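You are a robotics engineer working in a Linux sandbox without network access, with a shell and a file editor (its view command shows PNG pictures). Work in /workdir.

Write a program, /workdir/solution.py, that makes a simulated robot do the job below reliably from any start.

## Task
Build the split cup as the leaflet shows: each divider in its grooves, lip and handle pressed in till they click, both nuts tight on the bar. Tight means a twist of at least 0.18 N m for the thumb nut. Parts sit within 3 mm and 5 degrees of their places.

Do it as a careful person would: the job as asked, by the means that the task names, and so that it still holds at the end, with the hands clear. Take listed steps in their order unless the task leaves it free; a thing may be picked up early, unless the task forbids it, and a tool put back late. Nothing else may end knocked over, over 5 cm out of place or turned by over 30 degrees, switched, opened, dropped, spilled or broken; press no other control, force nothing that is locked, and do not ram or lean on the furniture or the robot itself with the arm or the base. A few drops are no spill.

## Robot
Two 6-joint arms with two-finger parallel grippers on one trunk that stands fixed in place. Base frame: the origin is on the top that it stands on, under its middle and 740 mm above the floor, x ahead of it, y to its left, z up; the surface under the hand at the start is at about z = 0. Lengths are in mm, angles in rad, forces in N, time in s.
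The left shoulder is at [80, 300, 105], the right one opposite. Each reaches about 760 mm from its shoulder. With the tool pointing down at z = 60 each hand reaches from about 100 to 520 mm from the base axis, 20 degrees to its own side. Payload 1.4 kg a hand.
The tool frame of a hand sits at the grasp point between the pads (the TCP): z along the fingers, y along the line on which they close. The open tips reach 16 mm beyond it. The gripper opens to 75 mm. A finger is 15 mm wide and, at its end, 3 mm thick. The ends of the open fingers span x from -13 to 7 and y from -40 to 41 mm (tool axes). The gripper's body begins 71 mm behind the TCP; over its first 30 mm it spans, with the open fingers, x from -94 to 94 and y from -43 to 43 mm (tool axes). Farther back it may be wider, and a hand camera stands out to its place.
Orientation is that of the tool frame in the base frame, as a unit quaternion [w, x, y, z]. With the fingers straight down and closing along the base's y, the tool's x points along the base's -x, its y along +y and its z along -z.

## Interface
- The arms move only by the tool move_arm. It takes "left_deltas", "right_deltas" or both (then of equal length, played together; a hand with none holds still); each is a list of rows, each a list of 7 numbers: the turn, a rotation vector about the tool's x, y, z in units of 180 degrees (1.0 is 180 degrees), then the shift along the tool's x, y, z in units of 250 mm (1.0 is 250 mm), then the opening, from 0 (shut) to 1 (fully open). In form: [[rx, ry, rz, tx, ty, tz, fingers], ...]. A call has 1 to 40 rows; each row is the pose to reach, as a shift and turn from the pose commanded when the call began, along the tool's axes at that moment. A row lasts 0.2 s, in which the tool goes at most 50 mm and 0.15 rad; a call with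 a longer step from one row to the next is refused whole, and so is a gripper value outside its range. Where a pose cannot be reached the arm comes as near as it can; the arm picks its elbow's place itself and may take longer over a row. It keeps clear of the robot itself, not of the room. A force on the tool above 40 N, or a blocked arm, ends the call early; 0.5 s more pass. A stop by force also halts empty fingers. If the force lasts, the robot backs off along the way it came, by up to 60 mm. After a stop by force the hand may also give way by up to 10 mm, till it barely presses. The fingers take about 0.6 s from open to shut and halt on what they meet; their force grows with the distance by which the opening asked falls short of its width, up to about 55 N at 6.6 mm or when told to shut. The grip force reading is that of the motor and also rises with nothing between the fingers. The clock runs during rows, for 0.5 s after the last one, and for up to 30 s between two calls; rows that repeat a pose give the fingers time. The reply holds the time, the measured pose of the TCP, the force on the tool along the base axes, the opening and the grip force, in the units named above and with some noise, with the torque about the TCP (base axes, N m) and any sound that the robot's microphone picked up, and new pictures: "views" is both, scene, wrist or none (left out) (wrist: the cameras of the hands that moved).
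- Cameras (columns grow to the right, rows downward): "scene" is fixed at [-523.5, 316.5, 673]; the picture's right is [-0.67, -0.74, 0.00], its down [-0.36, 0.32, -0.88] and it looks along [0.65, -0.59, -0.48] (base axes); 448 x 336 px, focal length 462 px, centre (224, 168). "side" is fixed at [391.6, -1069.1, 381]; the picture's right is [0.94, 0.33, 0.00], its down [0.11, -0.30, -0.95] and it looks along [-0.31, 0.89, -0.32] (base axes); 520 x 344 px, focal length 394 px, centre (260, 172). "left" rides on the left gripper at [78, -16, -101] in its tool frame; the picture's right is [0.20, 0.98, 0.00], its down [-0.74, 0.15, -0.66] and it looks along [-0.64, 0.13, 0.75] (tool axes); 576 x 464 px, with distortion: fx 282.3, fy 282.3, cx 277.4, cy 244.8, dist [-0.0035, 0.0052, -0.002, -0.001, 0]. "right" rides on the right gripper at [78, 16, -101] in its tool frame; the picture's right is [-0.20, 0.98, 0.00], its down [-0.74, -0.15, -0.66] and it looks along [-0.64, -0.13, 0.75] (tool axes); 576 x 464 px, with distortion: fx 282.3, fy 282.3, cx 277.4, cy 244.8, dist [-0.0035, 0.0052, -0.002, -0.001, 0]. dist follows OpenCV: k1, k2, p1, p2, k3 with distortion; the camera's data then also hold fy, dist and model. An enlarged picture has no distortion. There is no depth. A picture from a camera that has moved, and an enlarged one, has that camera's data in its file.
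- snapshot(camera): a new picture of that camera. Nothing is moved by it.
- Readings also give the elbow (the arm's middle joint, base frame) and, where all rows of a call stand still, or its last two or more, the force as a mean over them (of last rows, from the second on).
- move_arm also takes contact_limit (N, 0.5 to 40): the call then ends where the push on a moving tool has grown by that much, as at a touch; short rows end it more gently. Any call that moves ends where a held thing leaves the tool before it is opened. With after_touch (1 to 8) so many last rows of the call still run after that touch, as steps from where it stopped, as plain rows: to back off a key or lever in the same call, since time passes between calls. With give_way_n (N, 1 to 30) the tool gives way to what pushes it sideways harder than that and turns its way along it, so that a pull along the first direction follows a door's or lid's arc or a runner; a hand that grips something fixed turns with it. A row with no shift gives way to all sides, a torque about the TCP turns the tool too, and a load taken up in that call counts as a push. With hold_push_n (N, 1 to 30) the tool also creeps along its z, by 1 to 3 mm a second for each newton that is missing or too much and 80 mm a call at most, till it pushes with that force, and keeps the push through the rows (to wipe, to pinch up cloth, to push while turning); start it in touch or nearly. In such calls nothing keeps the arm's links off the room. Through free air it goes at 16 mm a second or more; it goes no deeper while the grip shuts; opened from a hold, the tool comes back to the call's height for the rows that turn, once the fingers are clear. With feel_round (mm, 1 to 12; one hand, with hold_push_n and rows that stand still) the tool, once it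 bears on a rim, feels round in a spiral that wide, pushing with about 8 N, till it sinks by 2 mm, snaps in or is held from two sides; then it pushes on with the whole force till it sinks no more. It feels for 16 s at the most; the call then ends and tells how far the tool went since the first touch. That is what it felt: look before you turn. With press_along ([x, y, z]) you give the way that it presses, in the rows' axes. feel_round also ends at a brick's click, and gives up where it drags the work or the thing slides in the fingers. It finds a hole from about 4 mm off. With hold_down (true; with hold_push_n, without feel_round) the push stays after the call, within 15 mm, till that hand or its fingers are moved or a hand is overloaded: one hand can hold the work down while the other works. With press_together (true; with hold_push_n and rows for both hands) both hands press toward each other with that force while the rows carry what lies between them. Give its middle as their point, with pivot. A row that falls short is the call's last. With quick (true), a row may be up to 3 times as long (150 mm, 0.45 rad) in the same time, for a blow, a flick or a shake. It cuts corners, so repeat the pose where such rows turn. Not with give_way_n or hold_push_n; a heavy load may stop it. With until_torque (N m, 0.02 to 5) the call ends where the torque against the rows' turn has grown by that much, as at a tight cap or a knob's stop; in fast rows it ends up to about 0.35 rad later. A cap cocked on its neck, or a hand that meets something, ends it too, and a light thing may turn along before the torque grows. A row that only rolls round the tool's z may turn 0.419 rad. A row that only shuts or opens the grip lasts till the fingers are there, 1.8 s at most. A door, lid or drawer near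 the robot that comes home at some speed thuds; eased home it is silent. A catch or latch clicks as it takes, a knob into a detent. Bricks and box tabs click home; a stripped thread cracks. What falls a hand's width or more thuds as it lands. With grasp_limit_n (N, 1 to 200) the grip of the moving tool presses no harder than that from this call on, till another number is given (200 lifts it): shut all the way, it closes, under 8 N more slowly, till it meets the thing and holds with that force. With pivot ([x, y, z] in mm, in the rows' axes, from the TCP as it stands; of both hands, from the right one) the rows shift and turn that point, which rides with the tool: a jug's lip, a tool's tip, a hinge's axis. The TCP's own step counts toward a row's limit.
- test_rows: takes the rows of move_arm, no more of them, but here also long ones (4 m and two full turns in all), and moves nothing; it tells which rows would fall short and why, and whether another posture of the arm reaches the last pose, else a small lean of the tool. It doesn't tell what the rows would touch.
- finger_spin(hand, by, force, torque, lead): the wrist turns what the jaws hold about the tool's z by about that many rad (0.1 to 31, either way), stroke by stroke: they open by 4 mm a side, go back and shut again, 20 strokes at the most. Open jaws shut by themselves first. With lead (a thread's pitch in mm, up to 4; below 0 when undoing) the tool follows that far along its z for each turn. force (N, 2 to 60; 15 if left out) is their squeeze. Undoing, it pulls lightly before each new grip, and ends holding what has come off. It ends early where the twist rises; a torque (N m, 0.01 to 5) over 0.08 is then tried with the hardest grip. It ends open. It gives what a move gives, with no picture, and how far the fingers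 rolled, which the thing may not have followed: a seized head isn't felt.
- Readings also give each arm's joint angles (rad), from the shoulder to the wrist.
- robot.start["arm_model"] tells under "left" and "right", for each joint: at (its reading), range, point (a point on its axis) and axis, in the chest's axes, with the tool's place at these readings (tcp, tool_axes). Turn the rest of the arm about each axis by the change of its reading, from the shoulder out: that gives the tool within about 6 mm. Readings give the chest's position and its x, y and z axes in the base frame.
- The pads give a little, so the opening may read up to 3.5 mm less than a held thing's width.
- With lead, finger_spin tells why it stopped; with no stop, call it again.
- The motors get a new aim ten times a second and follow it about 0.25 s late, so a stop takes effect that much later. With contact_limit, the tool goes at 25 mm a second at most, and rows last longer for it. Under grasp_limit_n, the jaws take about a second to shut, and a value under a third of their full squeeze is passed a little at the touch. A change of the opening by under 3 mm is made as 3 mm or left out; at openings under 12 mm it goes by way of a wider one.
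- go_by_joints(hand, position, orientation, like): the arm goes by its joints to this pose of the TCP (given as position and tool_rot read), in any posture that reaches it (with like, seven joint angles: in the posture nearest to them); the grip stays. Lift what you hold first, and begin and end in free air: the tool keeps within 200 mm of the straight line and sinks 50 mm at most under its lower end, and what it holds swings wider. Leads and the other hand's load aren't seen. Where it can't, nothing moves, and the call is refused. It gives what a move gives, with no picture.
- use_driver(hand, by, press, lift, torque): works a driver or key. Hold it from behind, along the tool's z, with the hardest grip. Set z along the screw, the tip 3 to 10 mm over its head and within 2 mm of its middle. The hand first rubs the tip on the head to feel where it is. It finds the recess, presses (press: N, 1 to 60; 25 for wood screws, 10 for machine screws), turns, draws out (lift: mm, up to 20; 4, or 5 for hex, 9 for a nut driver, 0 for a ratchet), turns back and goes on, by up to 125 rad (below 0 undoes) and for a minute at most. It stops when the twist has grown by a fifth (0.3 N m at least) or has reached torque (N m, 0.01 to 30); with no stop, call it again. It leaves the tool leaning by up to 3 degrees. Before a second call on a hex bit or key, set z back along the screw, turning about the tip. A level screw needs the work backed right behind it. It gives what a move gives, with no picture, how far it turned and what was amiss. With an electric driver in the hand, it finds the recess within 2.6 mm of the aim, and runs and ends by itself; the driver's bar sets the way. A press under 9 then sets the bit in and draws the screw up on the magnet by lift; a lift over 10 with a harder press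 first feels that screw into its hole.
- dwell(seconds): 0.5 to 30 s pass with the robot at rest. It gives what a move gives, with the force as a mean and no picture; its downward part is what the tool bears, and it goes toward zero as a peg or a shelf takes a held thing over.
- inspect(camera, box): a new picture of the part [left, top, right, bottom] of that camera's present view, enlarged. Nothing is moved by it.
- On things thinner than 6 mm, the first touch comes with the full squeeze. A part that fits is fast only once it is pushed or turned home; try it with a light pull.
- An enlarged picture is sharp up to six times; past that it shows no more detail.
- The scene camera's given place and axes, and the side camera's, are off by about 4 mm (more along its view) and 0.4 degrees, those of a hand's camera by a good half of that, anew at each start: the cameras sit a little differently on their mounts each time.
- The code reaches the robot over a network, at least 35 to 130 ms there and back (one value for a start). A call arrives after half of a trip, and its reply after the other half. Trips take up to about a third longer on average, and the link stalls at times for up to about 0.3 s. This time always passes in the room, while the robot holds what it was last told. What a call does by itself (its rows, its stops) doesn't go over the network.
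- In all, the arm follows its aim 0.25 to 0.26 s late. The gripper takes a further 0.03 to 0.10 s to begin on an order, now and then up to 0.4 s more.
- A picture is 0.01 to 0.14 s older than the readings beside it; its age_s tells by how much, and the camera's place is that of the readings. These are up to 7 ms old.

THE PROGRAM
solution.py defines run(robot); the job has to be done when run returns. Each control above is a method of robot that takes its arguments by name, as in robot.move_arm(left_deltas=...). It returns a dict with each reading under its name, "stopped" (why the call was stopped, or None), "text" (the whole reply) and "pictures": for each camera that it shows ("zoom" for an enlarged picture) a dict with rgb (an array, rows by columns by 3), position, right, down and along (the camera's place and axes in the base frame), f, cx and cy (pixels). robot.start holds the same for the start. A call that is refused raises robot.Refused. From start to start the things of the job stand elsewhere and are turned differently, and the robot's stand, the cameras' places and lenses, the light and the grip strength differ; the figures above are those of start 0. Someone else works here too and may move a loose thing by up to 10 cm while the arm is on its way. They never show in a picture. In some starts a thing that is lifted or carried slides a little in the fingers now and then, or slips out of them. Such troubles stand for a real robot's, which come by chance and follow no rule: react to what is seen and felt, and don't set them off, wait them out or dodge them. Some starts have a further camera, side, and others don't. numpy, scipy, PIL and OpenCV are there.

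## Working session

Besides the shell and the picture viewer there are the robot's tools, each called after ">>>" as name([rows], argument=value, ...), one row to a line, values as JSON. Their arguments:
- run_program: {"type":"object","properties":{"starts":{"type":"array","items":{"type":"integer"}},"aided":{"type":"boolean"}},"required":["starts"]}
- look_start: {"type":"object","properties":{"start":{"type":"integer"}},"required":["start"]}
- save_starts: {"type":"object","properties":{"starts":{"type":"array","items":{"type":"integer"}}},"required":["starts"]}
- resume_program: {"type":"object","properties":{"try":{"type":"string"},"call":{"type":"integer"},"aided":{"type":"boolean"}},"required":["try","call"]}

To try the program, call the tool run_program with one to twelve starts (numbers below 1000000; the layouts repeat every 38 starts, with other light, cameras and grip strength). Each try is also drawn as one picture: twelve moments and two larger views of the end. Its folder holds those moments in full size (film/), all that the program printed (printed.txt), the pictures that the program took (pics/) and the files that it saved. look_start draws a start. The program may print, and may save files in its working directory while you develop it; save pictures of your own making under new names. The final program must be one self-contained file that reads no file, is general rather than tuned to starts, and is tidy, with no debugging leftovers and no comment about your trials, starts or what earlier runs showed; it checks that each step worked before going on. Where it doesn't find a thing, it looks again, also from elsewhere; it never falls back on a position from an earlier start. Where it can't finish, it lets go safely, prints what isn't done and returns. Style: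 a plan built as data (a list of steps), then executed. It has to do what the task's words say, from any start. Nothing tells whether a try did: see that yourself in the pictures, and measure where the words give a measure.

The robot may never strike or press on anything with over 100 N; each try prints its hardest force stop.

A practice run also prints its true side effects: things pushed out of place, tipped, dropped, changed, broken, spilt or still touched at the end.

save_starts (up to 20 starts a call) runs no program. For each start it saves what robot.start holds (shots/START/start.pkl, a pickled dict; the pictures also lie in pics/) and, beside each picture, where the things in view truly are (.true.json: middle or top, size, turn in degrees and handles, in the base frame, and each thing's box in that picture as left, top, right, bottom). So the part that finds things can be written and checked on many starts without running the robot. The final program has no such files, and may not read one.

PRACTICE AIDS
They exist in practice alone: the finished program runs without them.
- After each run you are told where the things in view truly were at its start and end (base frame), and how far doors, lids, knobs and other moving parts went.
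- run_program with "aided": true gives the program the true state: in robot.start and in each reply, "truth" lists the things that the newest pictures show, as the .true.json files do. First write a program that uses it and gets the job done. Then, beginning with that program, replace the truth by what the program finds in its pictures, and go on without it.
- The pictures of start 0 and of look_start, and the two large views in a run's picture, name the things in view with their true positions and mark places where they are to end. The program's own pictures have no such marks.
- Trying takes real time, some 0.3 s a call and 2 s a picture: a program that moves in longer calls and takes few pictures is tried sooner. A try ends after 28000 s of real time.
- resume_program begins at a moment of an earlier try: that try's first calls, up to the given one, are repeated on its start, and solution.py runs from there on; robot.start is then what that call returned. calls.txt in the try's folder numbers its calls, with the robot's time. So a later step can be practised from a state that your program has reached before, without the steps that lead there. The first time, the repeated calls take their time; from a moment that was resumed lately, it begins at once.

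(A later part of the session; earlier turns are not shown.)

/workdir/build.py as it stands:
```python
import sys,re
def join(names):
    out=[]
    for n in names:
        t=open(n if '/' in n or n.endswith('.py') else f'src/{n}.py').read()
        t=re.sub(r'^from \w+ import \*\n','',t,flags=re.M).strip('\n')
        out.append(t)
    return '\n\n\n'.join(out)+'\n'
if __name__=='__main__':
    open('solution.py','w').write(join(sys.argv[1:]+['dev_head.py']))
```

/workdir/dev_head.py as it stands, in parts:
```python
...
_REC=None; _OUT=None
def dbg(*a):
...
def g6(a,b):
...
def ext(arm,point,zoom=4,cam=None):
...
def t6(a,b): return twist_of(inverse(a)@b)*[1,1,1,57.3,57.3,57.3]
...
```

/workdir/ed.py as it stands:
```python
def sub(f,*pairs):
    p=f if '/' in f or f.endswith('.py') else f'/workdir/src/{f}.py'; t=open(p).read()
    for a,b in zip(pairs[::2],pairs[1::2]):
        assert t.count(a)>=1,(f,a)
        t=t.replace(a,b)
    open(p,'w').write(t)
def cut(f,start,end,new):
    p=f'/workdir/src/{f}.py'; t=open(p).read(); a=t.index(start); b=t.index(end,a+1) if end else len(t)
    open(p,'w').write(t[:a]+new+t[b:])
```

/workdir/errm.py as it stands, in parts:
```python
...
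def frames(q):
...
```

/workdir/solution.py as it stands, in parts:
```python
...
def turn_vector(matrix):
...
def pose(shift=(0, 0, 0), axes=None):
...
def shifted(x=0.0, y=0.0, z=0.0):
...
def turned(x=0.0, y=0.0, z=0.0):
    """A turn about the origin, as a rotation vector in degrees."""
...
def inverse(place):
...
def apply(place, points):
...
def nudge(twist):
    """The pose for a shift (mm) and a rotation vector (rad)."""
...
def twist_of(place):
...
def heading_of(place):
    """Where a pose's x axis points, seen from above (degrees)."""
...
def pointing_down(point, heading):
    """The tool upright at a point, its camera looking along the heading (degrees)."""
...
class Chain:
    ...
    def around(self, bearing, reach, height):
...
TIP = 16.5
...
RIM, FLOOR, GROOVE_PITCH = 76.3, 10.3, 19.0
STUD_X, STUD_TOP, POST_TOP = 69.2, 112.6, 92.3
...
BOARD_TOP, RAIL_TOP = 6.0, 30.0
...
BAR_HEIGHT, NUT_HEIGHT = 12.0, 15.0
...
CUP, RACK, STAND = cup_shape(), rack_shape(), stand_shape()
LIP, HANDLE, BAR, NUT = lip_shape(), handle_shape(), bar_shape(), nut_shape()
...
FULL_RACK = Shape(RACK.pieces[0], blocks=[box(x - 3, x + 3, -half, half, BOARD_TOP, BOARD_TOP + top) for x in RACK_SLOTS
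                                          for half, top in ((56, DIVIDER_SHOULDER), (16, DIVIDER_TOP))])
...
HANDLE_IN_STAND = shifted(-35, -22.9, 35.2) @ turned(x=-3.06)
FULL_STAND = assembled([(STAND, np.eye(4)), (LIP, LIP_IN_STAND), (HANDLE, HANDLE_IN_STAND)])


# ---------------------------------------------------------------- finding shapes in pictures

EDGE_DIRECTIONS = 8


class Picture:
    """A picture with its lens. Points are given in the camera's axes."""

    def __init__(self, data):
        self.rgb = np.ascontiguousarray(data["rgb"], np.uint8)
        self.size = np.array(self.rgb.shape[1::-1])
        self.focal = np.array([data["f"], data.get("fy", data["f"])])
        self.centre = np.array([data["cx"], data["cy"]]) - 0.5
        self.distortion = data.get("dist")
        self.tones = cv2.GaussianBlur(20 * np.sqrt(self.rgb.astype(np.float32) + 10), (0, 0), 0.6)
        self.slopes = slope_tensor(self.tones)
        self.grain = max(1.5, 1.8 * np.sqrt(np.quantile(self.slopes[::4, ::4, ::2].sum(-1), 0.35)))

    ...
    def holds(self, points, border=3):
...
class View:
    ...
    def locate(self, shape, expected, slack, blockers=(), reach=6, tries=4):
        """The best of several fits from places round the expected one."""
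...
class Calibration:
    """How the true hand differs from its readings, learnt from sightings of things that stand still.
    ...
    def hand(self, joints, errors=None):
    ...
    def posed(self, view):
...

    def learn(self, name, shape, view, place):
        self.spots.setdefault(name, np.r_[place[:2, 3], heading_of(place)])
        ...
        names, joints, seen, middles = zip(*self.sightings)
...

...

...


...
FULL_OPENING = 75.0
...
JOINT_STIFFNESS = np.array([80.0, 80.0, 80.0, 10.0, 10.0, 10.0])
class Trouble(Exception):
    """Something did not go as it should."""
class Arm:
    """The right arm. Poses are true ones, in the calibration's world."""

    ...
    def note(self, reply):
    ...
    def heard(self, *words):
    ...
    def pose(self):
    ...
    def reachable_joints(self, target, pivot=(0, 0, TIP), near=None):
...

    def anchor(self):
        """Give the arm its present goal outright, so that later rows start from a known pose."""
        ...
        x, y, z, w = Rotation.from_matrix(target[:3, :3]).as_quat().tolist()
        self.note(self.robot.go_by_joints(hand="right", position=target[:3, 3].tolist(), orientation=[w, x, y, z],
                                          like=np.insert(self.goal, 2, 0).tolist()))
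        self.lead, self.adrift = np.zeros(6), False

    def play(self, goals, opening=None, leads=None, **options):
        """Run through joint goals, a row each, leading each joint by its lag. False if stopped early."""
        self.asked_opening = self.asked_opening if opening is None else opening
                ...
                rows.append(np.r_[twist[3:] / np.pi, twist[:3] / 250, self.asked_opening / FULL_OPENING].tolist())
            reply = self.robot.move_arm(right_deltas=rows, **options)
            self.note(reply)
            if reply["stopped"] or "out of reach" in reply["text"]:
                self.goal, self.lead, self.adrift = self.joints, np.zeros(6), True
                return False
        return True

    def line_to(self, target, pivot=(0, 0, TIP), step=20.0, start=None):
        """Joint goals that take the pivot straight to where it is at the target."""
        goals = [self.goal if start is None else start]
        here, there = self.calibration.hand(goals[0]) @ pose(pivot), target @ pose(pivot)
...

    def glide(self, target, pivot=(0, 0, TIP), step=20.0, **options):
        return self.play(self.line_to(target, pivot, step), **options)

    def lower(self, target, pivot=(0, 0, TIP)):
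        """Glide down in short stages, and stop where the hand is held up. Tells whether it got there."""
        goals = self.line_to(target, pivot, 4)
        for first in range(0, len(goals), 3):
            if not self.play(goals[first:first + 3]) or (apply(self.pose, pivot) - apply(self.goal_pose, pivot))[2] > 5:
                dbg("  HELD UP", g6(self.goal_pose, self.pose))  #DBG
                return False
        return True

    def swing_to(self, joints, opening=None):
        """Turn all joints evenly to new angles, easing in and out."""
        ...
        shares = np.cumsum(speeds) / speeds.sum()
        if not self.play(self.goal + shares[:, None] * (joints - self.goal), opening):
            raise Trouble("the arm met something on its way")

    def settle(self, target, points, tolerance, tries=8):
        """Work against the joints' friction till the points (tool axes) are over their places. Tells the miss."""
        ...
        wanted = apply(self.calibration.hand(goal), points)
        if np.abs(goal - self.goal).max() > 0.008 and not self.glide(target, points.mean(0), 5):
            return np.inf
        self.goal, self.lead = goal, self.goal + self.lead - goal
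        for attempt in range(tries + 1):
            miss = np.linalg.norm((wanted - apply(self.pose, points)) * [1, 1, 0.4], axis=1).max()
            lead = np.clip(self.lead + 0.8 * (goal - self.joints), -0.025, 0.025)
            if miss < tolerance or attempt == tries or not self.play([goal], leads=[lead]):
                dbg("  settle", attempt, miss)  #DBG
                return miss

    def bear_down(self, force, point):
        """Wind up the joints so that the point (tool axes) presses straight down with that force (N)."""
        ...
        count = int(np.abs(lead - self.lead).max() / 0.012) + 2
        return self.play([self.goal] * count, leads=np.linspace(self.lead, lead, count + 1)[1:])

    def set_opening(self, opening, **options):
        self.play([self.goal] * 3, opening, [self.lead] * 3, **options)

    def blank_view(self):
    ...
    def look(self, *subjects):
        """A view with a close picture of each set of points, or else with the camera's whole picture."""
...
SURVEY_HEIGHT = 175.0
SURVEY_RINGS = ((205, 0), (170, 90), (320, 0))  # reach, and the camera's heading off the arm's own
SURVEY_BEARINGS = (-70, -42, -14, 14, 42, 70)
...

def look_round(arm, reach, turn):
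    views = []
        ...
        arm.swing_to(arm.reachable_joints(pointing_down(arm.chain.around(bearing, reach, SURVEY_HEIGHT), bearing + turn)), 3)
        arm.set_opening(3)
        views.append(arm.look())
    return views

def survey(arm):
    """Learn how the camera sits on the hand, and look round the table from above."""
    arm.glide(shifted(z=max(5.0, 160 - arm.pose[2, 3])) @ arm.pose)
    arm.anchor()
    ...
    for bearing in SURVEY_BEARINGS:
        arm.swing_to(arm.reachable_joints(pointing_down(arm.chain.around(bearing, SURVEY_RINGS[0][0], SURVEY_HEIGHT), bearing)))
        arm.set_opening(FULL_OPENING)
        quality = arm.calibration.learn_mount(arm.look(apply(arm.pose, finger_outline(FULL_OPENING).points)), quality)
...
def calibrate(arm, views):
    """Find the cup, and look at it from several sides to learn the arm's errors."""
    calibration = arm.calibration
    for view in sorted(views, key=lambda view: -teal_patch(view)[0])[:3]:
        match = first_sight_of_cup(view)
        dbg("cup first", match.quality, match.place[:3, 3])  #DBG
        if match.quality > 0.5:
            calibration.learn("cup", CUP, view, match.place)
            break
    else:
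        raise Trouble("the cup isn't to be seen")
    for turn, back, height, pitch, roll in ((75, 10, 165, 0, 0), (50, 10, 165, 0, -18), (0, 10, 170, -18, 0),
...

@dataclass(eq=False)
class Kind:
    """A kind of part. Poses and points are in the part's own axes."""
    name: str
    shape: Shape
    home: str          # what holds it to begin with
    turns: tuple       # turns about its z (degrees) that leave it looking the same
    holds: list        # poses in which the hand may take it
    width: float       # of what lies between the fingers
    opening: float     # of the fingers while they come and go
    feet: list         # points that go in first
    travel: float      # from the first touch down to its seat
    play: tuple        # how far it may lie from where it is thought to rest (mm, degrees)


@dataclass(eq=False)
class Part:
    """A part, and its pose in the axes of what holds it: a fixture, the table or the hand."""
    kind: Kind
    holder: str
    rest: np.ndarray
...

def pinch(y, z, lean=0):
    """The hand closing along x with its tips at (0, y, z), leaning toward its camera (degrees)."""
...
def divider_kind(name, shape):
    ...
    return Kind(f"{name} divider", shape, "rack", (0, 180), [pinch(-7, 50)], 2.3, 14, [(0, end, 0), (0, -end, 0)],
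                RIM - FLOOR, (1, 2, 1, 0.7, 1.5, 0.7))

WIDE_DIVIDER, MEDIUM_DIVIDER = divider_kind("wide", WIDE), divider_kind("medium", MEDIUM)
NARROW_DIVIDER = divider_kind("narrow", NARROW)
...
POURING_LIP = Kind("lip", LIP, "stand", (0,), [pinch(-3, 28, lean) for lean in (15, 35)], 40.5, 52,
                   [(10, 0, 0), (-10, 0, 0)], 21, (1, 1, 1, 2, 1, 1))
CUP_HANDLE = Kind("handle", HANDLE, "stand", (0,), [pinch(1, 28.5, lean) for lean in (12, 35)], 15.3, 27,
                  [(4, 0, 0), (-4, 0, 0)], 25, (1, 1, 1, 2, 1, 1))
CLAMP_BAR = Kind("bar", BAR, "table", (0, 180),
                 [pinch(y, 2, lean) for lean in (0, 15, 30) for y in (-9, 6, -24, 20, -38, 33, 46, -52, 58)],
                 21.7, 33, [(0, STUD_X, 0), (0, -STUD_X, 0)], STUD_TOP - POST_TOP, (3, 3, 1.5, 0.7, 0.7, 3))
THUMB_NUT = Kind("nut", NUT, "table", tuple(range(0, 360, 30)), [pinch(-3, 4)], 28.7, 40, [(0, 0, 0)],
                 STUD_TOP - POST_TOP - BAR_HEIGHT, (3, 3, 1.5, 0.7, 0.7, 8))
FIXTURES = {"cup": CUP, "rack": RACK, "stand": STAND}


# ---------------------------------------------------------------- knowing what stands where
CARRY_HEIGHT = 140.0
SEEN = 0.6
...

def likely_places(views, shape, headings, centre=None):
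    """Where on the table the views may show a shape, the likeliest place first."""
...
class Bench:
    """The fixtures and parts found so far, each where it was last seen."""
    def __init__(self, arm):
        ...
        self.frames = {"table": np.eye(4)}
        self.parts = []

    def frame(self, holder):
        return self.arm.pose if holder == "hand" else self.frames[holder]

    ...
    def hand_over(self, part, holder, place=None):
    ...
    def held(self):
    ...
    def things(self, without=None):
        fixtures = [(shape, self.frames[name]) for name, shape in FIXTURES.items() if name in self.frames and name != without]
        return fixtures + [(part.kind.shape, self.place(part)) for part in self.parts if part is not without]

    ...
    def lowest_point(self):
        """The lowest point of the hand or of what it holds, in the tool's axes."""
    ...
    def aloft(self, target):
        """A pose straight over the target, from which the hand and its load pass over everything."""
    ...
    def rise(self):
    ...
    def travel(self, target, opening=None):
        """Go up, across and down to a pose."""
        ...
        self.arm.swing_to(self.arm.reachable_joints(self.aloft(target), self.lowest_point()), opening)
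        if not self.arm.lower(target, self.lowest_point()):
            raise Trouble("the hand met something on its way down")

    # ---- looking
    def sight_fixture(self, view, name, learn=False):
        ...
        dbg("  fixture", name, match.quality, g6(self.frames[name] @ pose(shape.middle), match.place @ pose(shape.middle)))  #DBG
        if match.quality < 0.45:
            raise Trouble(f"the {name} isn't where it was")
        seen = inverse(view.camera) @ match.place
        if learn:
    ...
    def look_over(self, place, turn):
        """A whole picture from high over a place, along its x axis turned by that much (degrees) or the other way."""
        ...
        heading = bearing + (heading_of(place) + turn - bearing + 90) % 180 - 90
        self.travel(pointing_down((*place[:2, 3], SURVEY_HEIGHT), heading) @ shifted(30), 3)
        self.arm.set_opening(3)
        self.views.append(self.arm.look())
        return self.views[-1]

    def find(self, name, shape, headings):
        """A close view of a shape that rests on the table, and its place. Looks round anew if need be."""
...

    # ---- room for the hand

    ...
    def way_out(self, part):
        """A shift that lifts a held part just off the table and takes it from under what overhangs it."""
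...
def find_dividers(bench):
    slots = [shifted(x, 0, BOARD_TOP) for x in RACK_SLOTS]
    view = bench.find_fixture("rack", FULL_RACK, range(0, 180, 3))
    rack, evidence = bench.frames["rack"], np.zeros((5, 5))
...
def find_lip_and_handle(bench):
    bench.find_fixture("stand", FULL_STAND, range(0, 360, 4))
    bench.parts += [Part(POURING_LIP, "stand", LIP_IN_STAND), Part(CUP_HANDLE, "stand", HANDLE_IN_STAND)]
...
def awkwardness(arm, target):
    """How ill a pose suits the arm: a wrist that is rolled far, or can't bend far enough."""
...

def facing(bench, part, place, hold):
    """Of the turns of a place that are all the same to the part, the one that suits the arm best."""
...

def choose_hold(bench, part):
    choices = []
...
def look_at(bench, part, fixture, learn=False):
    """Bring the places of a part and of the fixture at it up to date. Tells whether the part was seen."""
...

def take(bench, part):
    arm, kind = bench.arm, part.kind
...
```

```bash
cd /workdir && python - <<'E'
from ed import *
# ---- arm
sub('arm','''            reply = self.robot.move_arm(right_deltas=rows, **options)
            self.note(reply)
            if reply["stopped"] or "out of reach" in reply["text"]:
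                self.goal, self.lead, self.adrift = self.joints, np.zeros(6), True
                return False
        return True
''','''            self.command("move_arm", right_deltas=rows)
''',
'''    def play(self, goals, opening=None, leads=None, **options):
        """Run through joint goals, a row each, leading each joint by its lag. False if stopped early."""''',
'''    def play(self, goals, opening=None, leads=None):
        """Run through joint goals, a row each, leading each joint by its lag."""''',
'''        self.note(self.robot.go_by_joints(hand="right", position=target[:3, 3].tolist(), orientation=[w, x, y, z],
                                          like=np.insert(self.goal, 2, 0).tolist()))
''','''        self.command("go_by_joints", hand="right", position=target[:3, 3].tolist(), orientation=[w, x, y, z],
                     like=np.insert(self.goal, 2, 0).tolist())
''',
'''    def anchor(self):''','''    def command(self, control, **arguments):
        try:
            reply = getattr(self.robot, control)(**arguments)
            self.note(reply)
            fault = reply["stopped"] or ("out of reach" in reply["text"] and "the arm fell short of a place")
        except self.robot.Refused as refusal:
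            fault = f"a move was refused: {refusal}"
        if fault:
            self.goal, self.lead, self.adrift = self.joints, np.zeros(6), True
            raise Trouble(fault)

    def anchor(self):''',
'''    def glide(self, target, pivot=(0, 0, TIP), step=20.0, **options):
        return self.play(self.line_to(target, pivot, step), **options)
''','''    def glide(self, target, pivot=(0, 0, TIP), step=20.0):
        self.play(self.line_to(target, pivot, step))
''',
'''step=20.0, start=None):''','step=20.0):','[self.goal if start is None else start]','[self.goal]',
'''is held up. Tells whether it got there."""''','is held up."""',
'''            if not self.play(goals[first:first + 3]) or (apply(self.pose, pivot) - apply(self.goal_pose, pivot))[2] > 5:
                dbg("  HELD UP", g6(self.goal_pose, self.pose))  #DBG
                return False
        return True
''','''            self.play(goals[first:first + 3])
            if (apply(self.pose, pivot) - apply(self.goal_pose, pivot))[2] > 5:
                dbg("  HELD UP", g6(self.goal_pose, self.pose))  #DBG
                raise Trouble("the hand met something on its way down")
''',
'''        if not self.play(self.goal + shares[:, None] * (joints - self.goal), opening):
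            raise Trouble("the arm met something on its way")
''','''        self.play(self.goal + shares[:, None] * (joints - self.goal), opening)
''',
'''        if np.abs(goal - self.goal).max() > 0.008 and not self.glide(target, points.mean(0), 5):
            return np.inf
''','''        if np.abs(goal - self.goal).max() > 0.008:
            self.glide(target, points.mean(0), 5)
''',
'''            lead = np.clip(self.lead + 0.8 * (goal - self.joints), -0.025, 0.025)
            if miss < tolerance or attempt == tries or not self.play([goal], leads=[lead]):
                dbg("  settle", attempt, miss)  #DBG
                return miss
''','''            if miss < tolerance or attempt == tries:
                dbg("  settle", attempt, miss)  #DBG
                return miss
            self.play([goal], leads=[np.clip(self.lead + 0.8 * (goal - self.joints), -0.025, 0.025)])
''',
'        return self.play([self.goal] * count,','        self.play([self.goal] * count,',
'''    def set_opening(self, opening, **options):
        self.play([self.goal] * 3, opening, [self.lead] * 3, **options)
''','''    def set_opening(self, opening):
        self.play([self.goal] * 3, opening, [self.lead] * 3)

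    def come_to_rest(self):
        self.set_opening(self.asked_opening)
''')
sub('survey','arm.set_opening(3)','arm.come_to_rest()','arm.set_opening(FULL_OPENING)','arm.come_to_rest()',
 'SURVEY_HEIGHT), bearing)))','SURVEY_HEIGHT), bearing)), FULL_OPENING)',
'''        if match.quality > 0.5:
            calibration.learn("cup", CUP, view, match.place)
    for view in views:''','''        if match.quality > 0.5:
            calibration.learn("cup", CUP, view, match.place)
    if len(calibration.sightings) < 6:
        raise Trouble("the cup didn't stay in sight")
    for view in views:''',
'''    calibration = arm.calibration
    for view in sorted''','''    calibration = arm.calibration
    for view in sorted''',
'''    arm.glide(shifted(z=max(5.0, 160''','''    arm.calibration = Calibration(arm.chain)
    arm.glide(shifted(z=max(5.0, 160''')
# ---- calibration
sub('calibration','''    def learn(self, name, shape, view, place):''','''    def forget(self, name):
        """A thing has been moved. Its sightings so far still tell of the arm, but not of its place."""
        former = (name, len(self.spots))
        self.spots[former] = self.spots.pop(name)
        self.sightings = [(former if seen == name else seen, *rest) for seen, *rest in self.sightings]

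    def learn(self, name, shape, view, place):''')
# ---- parts
cut('parts','@dataclass(eq=False)\nclass Part','def pinch','''@dataclass(eq=False)
class Seat:
    """A place for a part: a pose in the axes of a fixture or of the table."""
    holder: str
    rest: np.ndarray


@dataclass(eq=False)
class Part:
    """A part, and its pose in the axes of what holds it: a fixture, the table or the hand."""
    kind: Kind
    holder: str
    rest: np.ndarray
    source: Seat = None         # where it was taken from
    gripped: np.ndarray = None  # its pose in the hand when it was taken, or last slid
    missing: bool = False       # it has left the place where it was last seen
    fitted: bool = False


''')
# ---- bench
sub('bench','''        self.parts = []

''','''        self.parts = []
        self.moved = set()

''','''        if not self.arm.lower(target, self.lowest_point()):
            raise Trouble("the hand met something on its way down")
''','''        self.arm.lower(target, self.lowest_point())
''','''        if match.quality < 0.45:
            raise''','''        if match.quality < 0.45:
            self.moved.add(name)
            raise''',
'for part in self.parts if part is not without]','for part in self.parts if part is not without and not part.missing]',
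'''        self.travel(pointing_down((*place[:2, 3], SURVEY_HEIGHT), heading) @ shifted(30), 3)
        self.arm.set_opening(3)
''','''        self.travel(self.aloft(pointing_down((*place[:2, 3], SURVEY_HEIGHT), heading) @ shifted(30)), 0 if self.held else 3)
        self.arm.come_to_rest()
''')
cut('bench','    def find(self','    # ---- room for the hand','''    def find(self, name, shape, headings, last_seen=None):
        """A close view of a shape that rests on the table, and its place. Looks round anew if need be."""
        across = 90 * (np.ptp(shape.corners[:, 0]) > np.ptp(shape.corners[:, 1]))
        others = self.things(name)

        def candidates(*arguments):
            return [place for place in likely_places(shape, headings, *arguments)
                    if all(np.linalg.norm((place - other)[:2, 3]) > 18 for _, other in others)][:2]

        if last_seen is not None:
            self.views = [self.look_over(last_seen, across)]
        for ring in (None, *SURVEY_RINGS):
            if ring:
                self.rise()
                self.views = look_round(self.arm, *ring, max(SURVEY_HEIGHT, CARRY_HEIGHT + self.lowest_point()[2]))
            for rough in candidates(self.views):
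                sightings = []
                for place in candidates([self.look_over(rough, across)], rough[:3, 3]):
                    view = self.arm.look(apply(place, shape.corners))
                    match = view.locate(shape, place, (3, 3, 2, 0.7, 0.7, headings.step), others)
                    in_view = view.pictures[0].holds(apply(inverse(view.camera) @ match.place, shape.points)).mean()
                    dbg("  find", name, match.quality, in_view, match.place[:3, 3], heading_of(match.place))  #DBG
                    sightings.append((match.quality * in_view, view, match.place))
                quality, view, place = max(sightings, key=lambda sighting: sighting[0], default=(0, None, None))
                if quality > SEEN:
                    return view, place
        raise Trouble(f"the {name} isn't to be seen")

    def find_fixture(self, name):
        view, place = self.find(name, *FIXTURE_SEARCHES[name], self.frames.get(name))
        if name in self.frames:
            self.arm.calibration.forget(name)
            if name == "rack" and place[:3, 0] @ self.frames[name][:3, 0] < 0:
                place = place @ turned(z=180)
        seen = inverse(view.camera) @ place
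        self.arm.calibration.learn(name, FIXTURES[name], view, place)
        self.frames[name] = self.arm.calibration.posed(view).camera @ seen
        self.moved.discard(name)
        return view

    def find_loose(self, kind, last_seen=None):
        span, step = 360 // len(kind.turns), 2 if len(kind.turns) <= 2 else 10
        return self.find(kind.name, kind.shape, range(0, span, step), last_seen)[1]

''')
sub('bench','def likely_places(views, shape, headings, centre=None)','def likely_places(shape, headings, views, centre=None)')
sub('parts','FIXTURES = {"cup": CUP, "rack": RACK, "stand": STAND}','''FIXTURES = {"cup": CUP, "rack": RACK, "stand": STAND}
FIXTURE_SEARCHES = {"cup": (CUP, range(0, 360, 3)), "rack": (FULL_RACK, range(0, 180, 3)),
                    "stand": (FULL_STAND, range(0, 360, 4))}''')
cut('survey','def look_round','def survey','''def look_round(arm, reach, turn, height=SURVEY_HEIGHT):
    views = []
    for bearing in SURVEY_BEARINGS:
        target = pointing_down(arm.chain.around(bearing, reach, height), bearing + turn)
        arm.swing_to(arm.reachable_joints(target), min(3, arm.asked_opening))
        arm.come_to_rest()
        views.append(arm.look())
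    return views


''')
# ---- job
sub('job','bench.find_fixture("rack", FULL_RACK, range(0, 180, 3))','bench.find_fixture("rack")','bench.find_fixture("stand", FULL_STAND, range(0, 360, 4))','bench.find_fixture("stand")',
'''HANDLE_IN_STAND)]

''','''HANDLE_IN_STAND)]


def find_on_table(bench, kind):
    bench.parts.append(Part(kind, "table", bench.find_loose(kind)))


def find_again(bench, part, seat):
    """Look for a part that was moved or has slipped from the fingers."""
    kind, last_seen = part.kind, bench.place(part)
    for guess in (seat, part.source):
        if guess and guess.holder != "table" and np.linalg.norm((bench.place(guess) - last_seen)[:2, 3]) < 25:
            trial = Part(kind, guess.holder, guess.rest)
            hover(bench, trial, choose_hold(bench, trial), 50)
            if look_at(bench, trial, trial.holder):
                part.holder, part.rest, part.missing = trial.holder, trial.rest, False
                return
    part.rest, part.holder, part.missing = bench.find_loose(kind, last_seen), "table", False

''')
cut('job','def facing','def choose_hold','''def facing(bench, part, seat):
    """Of the turns of a seat that are all the same to the held part, the one that suits the arm best."""
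    return min((Seat(seat.holder, seat.rest @ turned(z=turn)) for turn in part.kind.turns),
               key=lambda choice: awkwardness(bench.arm, hand_for(bench, part, choice, 0)))


''')
cut('job','def take(',None,'''def hover(bench, part, hold, clearance):
    """Bring the open fingers over a part, that far above its top. Tells how far they are above their hold."""
    height = part.kind.shape.corners[:, 2].max() - apply(hold, (0, 0, TIP))[2] + clearance
    bench.travel(shifted(z=height) @ bench.place(part) @ hold, part.kind.opening)
    bench.arm.come_to_rest()
    return height


def check_resting(bench, part, learn=False):
    part.missing = not look_at(bench, part, part.holder, learn)
    if part.missing:
        raise Trouble(f"the {part.kind.name} isn't where it was")


def check_held(bench, part, fixture=None, learn=False):
    if not look_at(bench, part, fixture, learn):
        raise Trouble(f"the {part.kind.name} isn't seen between the fingers")


def grips(arm, kind):
    return abs(arm.opening - kind.width) < min(1.8, kind.width / 2)


def close_on(bench, part, hold):
    arm, target = bench.arm, bench.place(part) @ hold
    if arm.settle(target, (0, 0, TIP), 0.6) > 2:
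        raise Trouble(f"the fingers don't get round the {part.kind.name}")
    arm.set_opening(0)
    dbg("  grip", arm.opening, g6(target, arm.pose))  #DBG
    if not grips(arm, part.kind):
        raise Trouble(f"the fingers missed the {part.kind.name}")


def take(bench, part):
    """Shut the fingers on a part, without lifting it."""
    arm, hold = bench.arm, choose_hold(bench, part)
    height = hover(bench, part, hold, 14)
    check_resting(bench, part, learn=True)
    target = bench.place(part) @ hold
    arm.settle(shifted(z=height - 8) @ target, (0, 0, TIP), 1)
    arm.lower(target)
    close_on(bench, part, hold)
    if part.holder != "cup":
        part.source = Seat(part.holder, part.rest)
    # The pads centre the part between them and square it up.
    offset = twist_of(inverse(arm.pose) @ target) * [1, 0, 1, 0, 1, 0]
    part.holder = "hand"
    part.rest = part.gripped = nudge(offset) @ inverse(hold)
    check_held(bench, part)
    part.gripped = part.rest


def lift(bench, part):
    arm, start = bench.arm, bench.arm.goal_pose
    if bench.place(part)[2, 3] < BOARD_TOP / 2:
        shift = bench.way_out(part)
        arm.glide(shifted(z=shift[2]) @ start, step=4)
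        start = pose(shift) @ start
        arm.glide(start, step=6)
    arm.glide(shifted(z=32) @ start, bench.lowest_point(), 6)


# ---------------------------------------------------------------- putting a part in


def hand_for(bench, part, seat, height, aside=(0, 0)):
    """The pose of the hand that holds the part that high over its seat."""
    return bench.place(seat) @ shifted(*aside, height) @ inverse(part.rest)


def off_seat(bench, part, seat):
    """The part's shift (mm) and turn (degrees) from its seat."""
    within = inverse(bench.place(seat)) @ bench.place(part)
    turn = min((turn_vector(within @ turned(z=turn)) for turn in part.kind.turns), key=np.linalg.norm)
    return within[:3, 3], np.degrees(turn)


def height_over(bench, part, seat):
    return off_seat(bench, part, seat)[0][2]


def sits_in(bench, part, seat, height):
    """Whether the part is in line with its seat, and no higher over it than that."""
    shift, turn = off_seat(bench, part, seat)
    return np.abs(shift[:2]).max() < 2.5 and -4 < shift[2] < height and np.abs(turn[:2]).max() < 4


def line_up(bench, part, seat, aside):
    """Bring the part's feet just over what takes them, and look till they are seen there."""
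    for height in (part.kind.travel + 6, *[part.kind.travel + 2.5] * 3):
        bench.arm.settle(hand_for(bench, part, seat, height, aside), apply(part.rest, part.kind.feet), 0.45)
        check_held(bench, part, seat.holder)
        wanted = apply(bench.place(seat) @ shifted(*aside, height), part.kind.feet)
        miss = np.linalg.norm((apply(bench.place(part), part.kind.feet) - wanted)[:, :2], axis=1).max()
        dbg("  lined up", miss, *off_seat(bench, part, seat))  #DBG
        if miss < 0.8 and height < part.kind.travel + 3:
            return


def lead_in(bench, part, seat):
    """Carry the part to its seat and start it there, trying again a little aside where it catches."""
    arm, kind = bench.arm, part.kind
    bench.travel(hand_for(bench, part, seat, kind.travel + 20))
    arm.come_to_rest()
    check_held(bench, part, seat.holder, learn=True)
    for aside in ((0, 0), (0, 0), (0, 1), (0, -1), (1, 0), (-1, 0), (0, 2), (0, -2)):
        line_up(bench, part, seat, aside)
        arm.glide(hand_for(bench, part, seat, kind.started - 4, aside), bench.lowest_point(), 2)
        dbg("  entered", *off_seat(bench, part, seat), arm.force)  #DBG
        if height_over(bench, part, seat) < kind.started:
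            return
    raise Trouble(f"the {kind.name} doesn't go in")


def bring(bench, part, seat):
    """Have the part in hand and started in its seat. Tells the seat as turned to suit the hand."""
    if part is not bench.held:
        take(bench, part)
        if sits_in(bench, part, seat, part.kind.started):
            return min((Seat(seat.holder, seat.rest @ turned(z=turn)) for turn in part.kind.turns),
                       key=lambda choice: -bench.place(choice)[:3, 0] @ bench.place(part)[:3, 0])
        lift(bench, part)
    seat = facing(bench, part, seat)
    lead_in(bench, part, seat)
    return seat


def let_go(bench, part, seat):
    """Open the fingers, go up, and see that the part sits in its seat."""
    arm = bench.arm
    arm.set_opening(part.kind.width + 7)
    part.holder, part.rest = seat.holder, seat.rest
    arm.glide(shifted(z=50) @ arm.goal_pose, step=8)
    arm.set_opening(part.kind.opening)
    check_resting(bench, part)
    dbg("  SEATED", part.kind.name, *off_seat(bench, part, seat))  #DBG
    if not sits_in(bench, part, seat, 2.5):
        raise Trouble(f"the {part.kind.name} isn't in its place")
    part.rest = seat.rest


def slide_in(bench, part, seat):
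    arm, seat = bench.arm, bring(bench, part, seat)
    arm.lower(hand_for(bench, part, seat, 0), bench.lowest_point())
    dbg("  down", *off_seat(bench, part, seat), arm.force)  #DBG
    for force in (5, 10, 15):
        arm.bear_down(force, bench.lowest_point())
        dbg("  pressed", force, *off_seat(bench, part, seat), arm.force)  #DBG
        if height_over(bench, part, seat) < 1.5:
            break
    arm.bear_down(1, bench.lowest_point())
    let_go(bench, part, seat)


def click_in(bench, part, seat):
    arm, seat = bench.arm, bring(bench, part, seat)
    arm.lower(hand_for(bench, part, seat, 0.5), bench.lowest_point())
    dbg("  down", *off_seat(bench, part, seat), arm.force)  #DBG
    for force in (9, 14, 19, 24, 28, 32):
        arm.bear_down(force, bench.lowest_point())
        dbg("  pressed", force, *off_seat(bench, part, seat), arm.force)  #DBG
        arm.bear_down(2, bench.lowest_point())
        if arm.heard("snap", "click"):
            break
    let_go(bench, part, seat)
    if not arm.heard("snap", "click"):
        raise Trouble(f"the {part.kind.name} hasn't clicked")


# ---------------------------------------------------------------- screwing a nut on

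STROKE = 210.0
THREAD_PITCH = 1.25
TIGHT = 0.45  # N m


def turn_nut(bench, axis, hold, start, end, sink=0.0):
    """Take the hand clockwise round the axis, between two angles (degrees). Tells the twist that it bears (N m)."""
    arm, goals = bench.arm, [bench.arm.goal]
    for angle in np.linspace(start, end, int(abs(end - start) / 7) + 2)[1:]:
        place = axis @ shifted(z=-sink - THREAD_PITCH * angle / 360) @ turned(z=-angle)
        goals.append(arm.reachable_joints(place @ hold, inverse(hold)[:3, 3], goals[-1]))
    arm.play(goals[1:])
    twist = (arm.goal - arm.joints)[-1] * JOINT_STIFFNESS[-1]
    dbg("   turn", end, twist, t6(place @ hold, arm.pose), arm.torque[2], arm.opening)  #DBG
    return twist


def stroke(bench, part, seat):
    """Grip the nut and turn it as far as the wrist goes, or till it is tight. Tells whether it is."""
    arm, height = bench.arm, height_over(bench, part, seat)
    axis = bench.place(seat) @ pose(off_seat(bench, part, seat)[0])
    hold, angle, twist = inverse(axis) @ arm.pose, 0.0, 0.0
    while angle < STROKE and twist < TIGHT:
        free = (height - 1.2) / THREAD_PITCH * 360 - angle
        step = min(STROKE - angle, max(free, 5) if twist < 0.12 else 1.5)
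        twist = turn_nut(bench, axis, hold, angle, angle + step, 2 * (height > part.kind.travel - 1))
        angle += step
    if twist >= TIGHT and RAMP: ramp(bench, part, axis, hold, angle)  #DBG
    eased = angle - np.degrees(twist / JOINT_STIFFNESS[-1])
    turn_nut(bench, axis, hold, angle, eased)
    arm.set_opening(part.kind.opening)
    bench.hand_over(part, "cup", axis @ shifted(z=-THREAD_PITCH * angle / 360) @ turned(z=-eased))
    turn_nut(bench, axis, hold, eased, 0)
    return twist >= TIGHT


def screw_on(bench, part, seat):
    arm, kind = bench.arm, part.kind
    heading = arm.chain.bearing(bench.place(seat)[:3, 3]) + STROKE / 2 - 90
    seat = Seat(seat.holder, seat.rest @ turned(z=heading - heading_of(bench.place(seat))))
    if part.holder == "cup":
        part.rest = seat.rest @ pose(off_seat(bench, part, seat)[0])
        hover(bench, part, kind.holds[0], 6)
    else:
        if part is not bench.held:
            take(bench, part)
            lift(bench, part)
        lead_in(bench, part, seat)
    for count in range(20):
        if part is not bench.held:
            part.rest = seat.rest @ shifted(z=height_over(bench, part, seat))
            close_on(bench, part, kind.holds[0])
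        bench.hand_over(part, "cup")
        tight = stroke(bench, part, seat)
        arm.come_to_rest()
        check_resting(bench, part)
        dbg("  NUT", count, *off_seat(bench, part, seat), truth("nut", "cup"))  #DBG
        if tight and sits_in(bench, part, seat, 1.5):
            return
    raise Trouble(f"the {kind.name} doesn't come tight")
''')
sub('parts','''    travel: float      # from the first touch down to its seat
''','''    travel: float      # from the first touch down to its seat
    entry: float       # how far past the first touch it is sure to be started
''','''(mm, degrees)

''','''(mm, degrees)

    @property
    def started(self):
        return self.travel - self.entry

''','RIM - FLOOR, (1,','RIM - FLOOR, 5, (1,','], 21, (1','], 21, 5, (1','], 25, (1','], 25, 5, (1','STUD_TOP - POST_TOP, (3','STUD_TOP - POST_TOP, 5, (3','- BAR_HEIGHT, (3','- BAR_HEIGHT, -1.5, (3')
open('src/plan.py','w').write('''from job import *

# ---------------------------------------------------------------- the plan

ATTEMPTS = 6


@dataclass
class Step:
    aim: str
    action: callable
    arguments: tuple = ()


def fit(bench, kind, method, rest):
    """Put a part of that kind on the cup."""
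    part, seat = next(part for part in bench.parts if part.kind is kind and not part.fitted), Seat("cup", rest)
    for name in sorted(bench.moved):
        bench.find_fixture(name)
    if part.missing:
        find_again(bench, part, seat)
    method(bench, part, seat)
    part.fitted = True


def groove(number):
    return shifted(number * GROOVE_PITCH, 0, FLOOR)


def stud(side):
    return shifted(side * STUD_X, 0, POST_TOP + BAR_HEIGHT)


PLAN = [
    Step("find the cup", find_cup),
    Step("find the dividers", find_dividers),
    Step("slide in the wide divider", fit, (WIDE_DIVIDER, slide_in, groove(0))),
    Step("slide in the first medium divider", fit, (MEDIUM_DIVIDER, slide_in, groove(1))),
    Step("slide in the second medium divider", fit, (MEDIUM_DIVIDER, slide_in, groove(-1))),
    Step("slide in the first narrow divider", fit, (NARROW_DIVIDER, slide_in, groove(2))),
    Step("slide in the second narrow divider", fit, (NARROW_DIVIDER, slide_in, groove(-2))),
    Step("find the lip and the handle", find_lip_and_handle),
    Step("click in the lip", fit, (POURING_LIP, click_in, shifted(0, -63.9, 50.2))),
    Step("click in the handle", fit, (CUP_HANDLE, click_in, shifted(0, 67.1, 47))),
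    Step("find the bar", find_on_table, (CLAMP_BAR,)),
    Step("lay the bar over the studs", fit, (CLAMP_BAR, slide_in, shifted(z=POST_TOP) @ turned(z=90))),
    Step("find the first nut", find_on_table, (THUMB_NUT,)),
    Step("find the second nut", find_on_table, (THUMB_NUT,)),
    Step("screw the first nut tight", fit, (THUMB_NUT, screw_on, stud(1))),
    Step("screw the second nut tight", fit, (THUMB_NUT, screw_on, stud(-1))),
]


def recover(bench):
    """After a trouble: keep hold of a part that is still in hand, else open the fingers; then go up."""
    arm, part = bench.arm, bench.held
    arm.come_to_rest()
    if part and not grips(arm, part.kind):
        bench.hand_over(part, "table")
        part.missing = True
    if not bench.held and arm.asked_opening == 0:
        arm.set_opening(arm.opening + 9)
    bench.rise()


def carry_out(bench, step):
    """Try a step till it has worked. Tells whether it has."""
    bench.arm.sounds.clear()
    for attempt in range(ATTEMPTS):
        dbg("STEP", step.aim, attempt)  #DBG
        try:
            if attempt:
                recover(bench)
            step.action(bench, *step.arguments)
            return True
        except Trouble as trouble:
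            print(f"Trying to {step.aim}: {trouble}.")
            dbg("TROUBLE", trouble); trouble_pictures(bench)  #DBG
    return False


def put_back(bench):
    if bench.held:
        slide_in(bench, bench.held, bench.held.source)


def stand_clear(bench):
    bench.travel(pointing_down(bench.arm.chain.around(-40, 205, SURVEY_HEIGHT), -40))


CLOSING = [Step("put back what is in hand", put_back), Step("take the hand clear", stand_clear)]


def run(robot):
    bench = Bench(Arm(robot))
    remaining = list(PLAN)
    while remaining and carry_out(bench, remaining[0]):
        remaining.pop(0)
    for step in [Step("free the hand", recover)] * bool(remaining) + CLOSING:
        carry_out(bench, step)
    print("Not done: " + "; ".join(step.aim for step in remaining) + "." if remaining else "The split cup is built.")
''')
open('dev_head.py','a').write('''def truth(*names):
    for e in _REC.log[::-1]:
        if e[2].get('truth'): return [(t['name'][-4:],*t['centre'],t['yaw']) for t in e[2]['truth'] if any(t['name'].endswith(n) for n in names) and t['centre'][2]>30]
def trouble_pictures(bench):
    p=bench.arm.pose[:3,3]*[1,1,0]+[0,0,60]; bench.arm.robot.snapshot(camera='right'); ext(bench.arm,p,3)
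def ramp(bench,part,axis,hold,angle):
    a=angle
    for l in (1,2,3,4,6,8,10,12,15,18,21):
        turn_nut(bench,axis,hold,a,angle+l); a=angle+l
        if l in(2,6,12,21): ext(bench.arm,bench.place(part)[:3,3],4); dbg(truth('nut','cup'))
    turn_nut(bench,axis,hold,a,angle)
RAMP=globals().get('RAMP',False)
''')
E
echo "geo chain shapes models vision calibration arm survey parts bench job plan" > LIB
cat > exp/nut1.py <<'E'
PLAN=[PLAN[i] for i in (0,10,11,12,13,14,15)]
RAMP=True
E
python build.py $(cat LIB) exp/nut1.py && python -m pyflakes solution.py; python -c "import solution"
```

```text
python3.13: No module named pyflakes
```

>>> run_program(starts=[1], aided=true)

```text
start 1: the program ran to its end; ended at 629 s after 508 calls; force stops 0; side effects: none; picture: runs/021_start1/film.png
truly, at the start (base frame, mm): narrow divider middle [254.0, -425.0, 47.0], turned -90.0 degrees; medium divider middle [374.0, -425.0, 47.0], turned -90.0 degrees; wide divider middle [336.0, -425.0, 47.0], turned -90.0 degrees; medium divider middle [216.0, -425.0, 47.0], turned -90.0 degrees; narrow divider middle [294.0, -425.0, 47.0], turned -90.0 degrees; clamp bar middle [273.0, -68.0, 6.0], turned -98.0 degrees; thumb nut middle [230.0, -545.0, 8.0], turned -63.0 degrees; thumb nut middle [159.0, -443.0, 8.0], turned -104.0 degrees; cup handle middle [231.0, 50.0, 42.0], turned -90.0 degrees; pouring lip middle [301.0, 48.0, 39.0], turned -90.0 degrees; scraper middle [278.0, -630.0, 61.0], turned -90.0 degrees; scraper middle [338.0, -630.0, 61.0], turned -90.0 degrees; beaker middle [253.0, -730.0, 45.0], turned -90.0 degrees; flat stick middle [235.0, 505.0, 109.0], turned 180.0 degrees; drip glass middle [218.0, 505.0, 50.0], turned -90.0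 degrees; paddle middle [363.0, -730.0, 83.0], turned -90.0 degrees
truly, at the end (base frame, mm): narrow divider middle [254.0, -425.0, 47.0], turned -90.0 degrees; medium divider middle [374.0, -425.0, 47.0], turned -90.0 degrees; wide divider middle [336.0, -425.0, 47.0], turned -90.0 degrees; medium divider middle [217.0, -426.0, 47.0], turned -90.0 degrees; narrow divider middle [294.0, -425.0, 47.0], turned -90.0 degrees; clamp bar middle [295.0, -200.0, 99.0], turned -90.0 degrees; thumb nut middle [364.0, -200.0, 112.0], turned 33.0 degrees; thumb nut middle [159.0, -443.0, 8.0], turned -104.0 degrees; cup handle middle [231.0, 50.0, 42.0], turned -90.0 degrees; pouring lip middle [301.0, 48.0, 39.0], turned -90.0 degrees; scraper middle [278.0, -630.0, 61.0], turned -90.0 degrees; scraper middle [338.0, -630.0, 61.0], turned -90.0 degrees; flat stick middle [235.0, 505.0, 109.0], turned 180.0 degrees; split cup middle [295.0, -196.0, 59.0], turned -90.0 degrees; drip glass middle [218.0, 505.0, 50.0], turned -90.0 degrees; spout cap middle [153.0, 435.0, 11.0], turned -90.0 degrees
Trying to screw the first nut tight: the nut isn't where it was.
Trying to screw the second nut tight: the hand met something on its way down.
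Trying to screw the second nut tight: the hand met something on its way down.
Trying to screw the second nut tight: the hand met something on its way down.
Trying to screw the second nut tight: the hand met something on its way down.
Trying to screw the second nut tight: the hand met something on its way down.
Trying to screw the second nut tight: the hand met something on its way down.
Not done: screw the second nut tight.
cpu 17 calls 509 pictures 98
```

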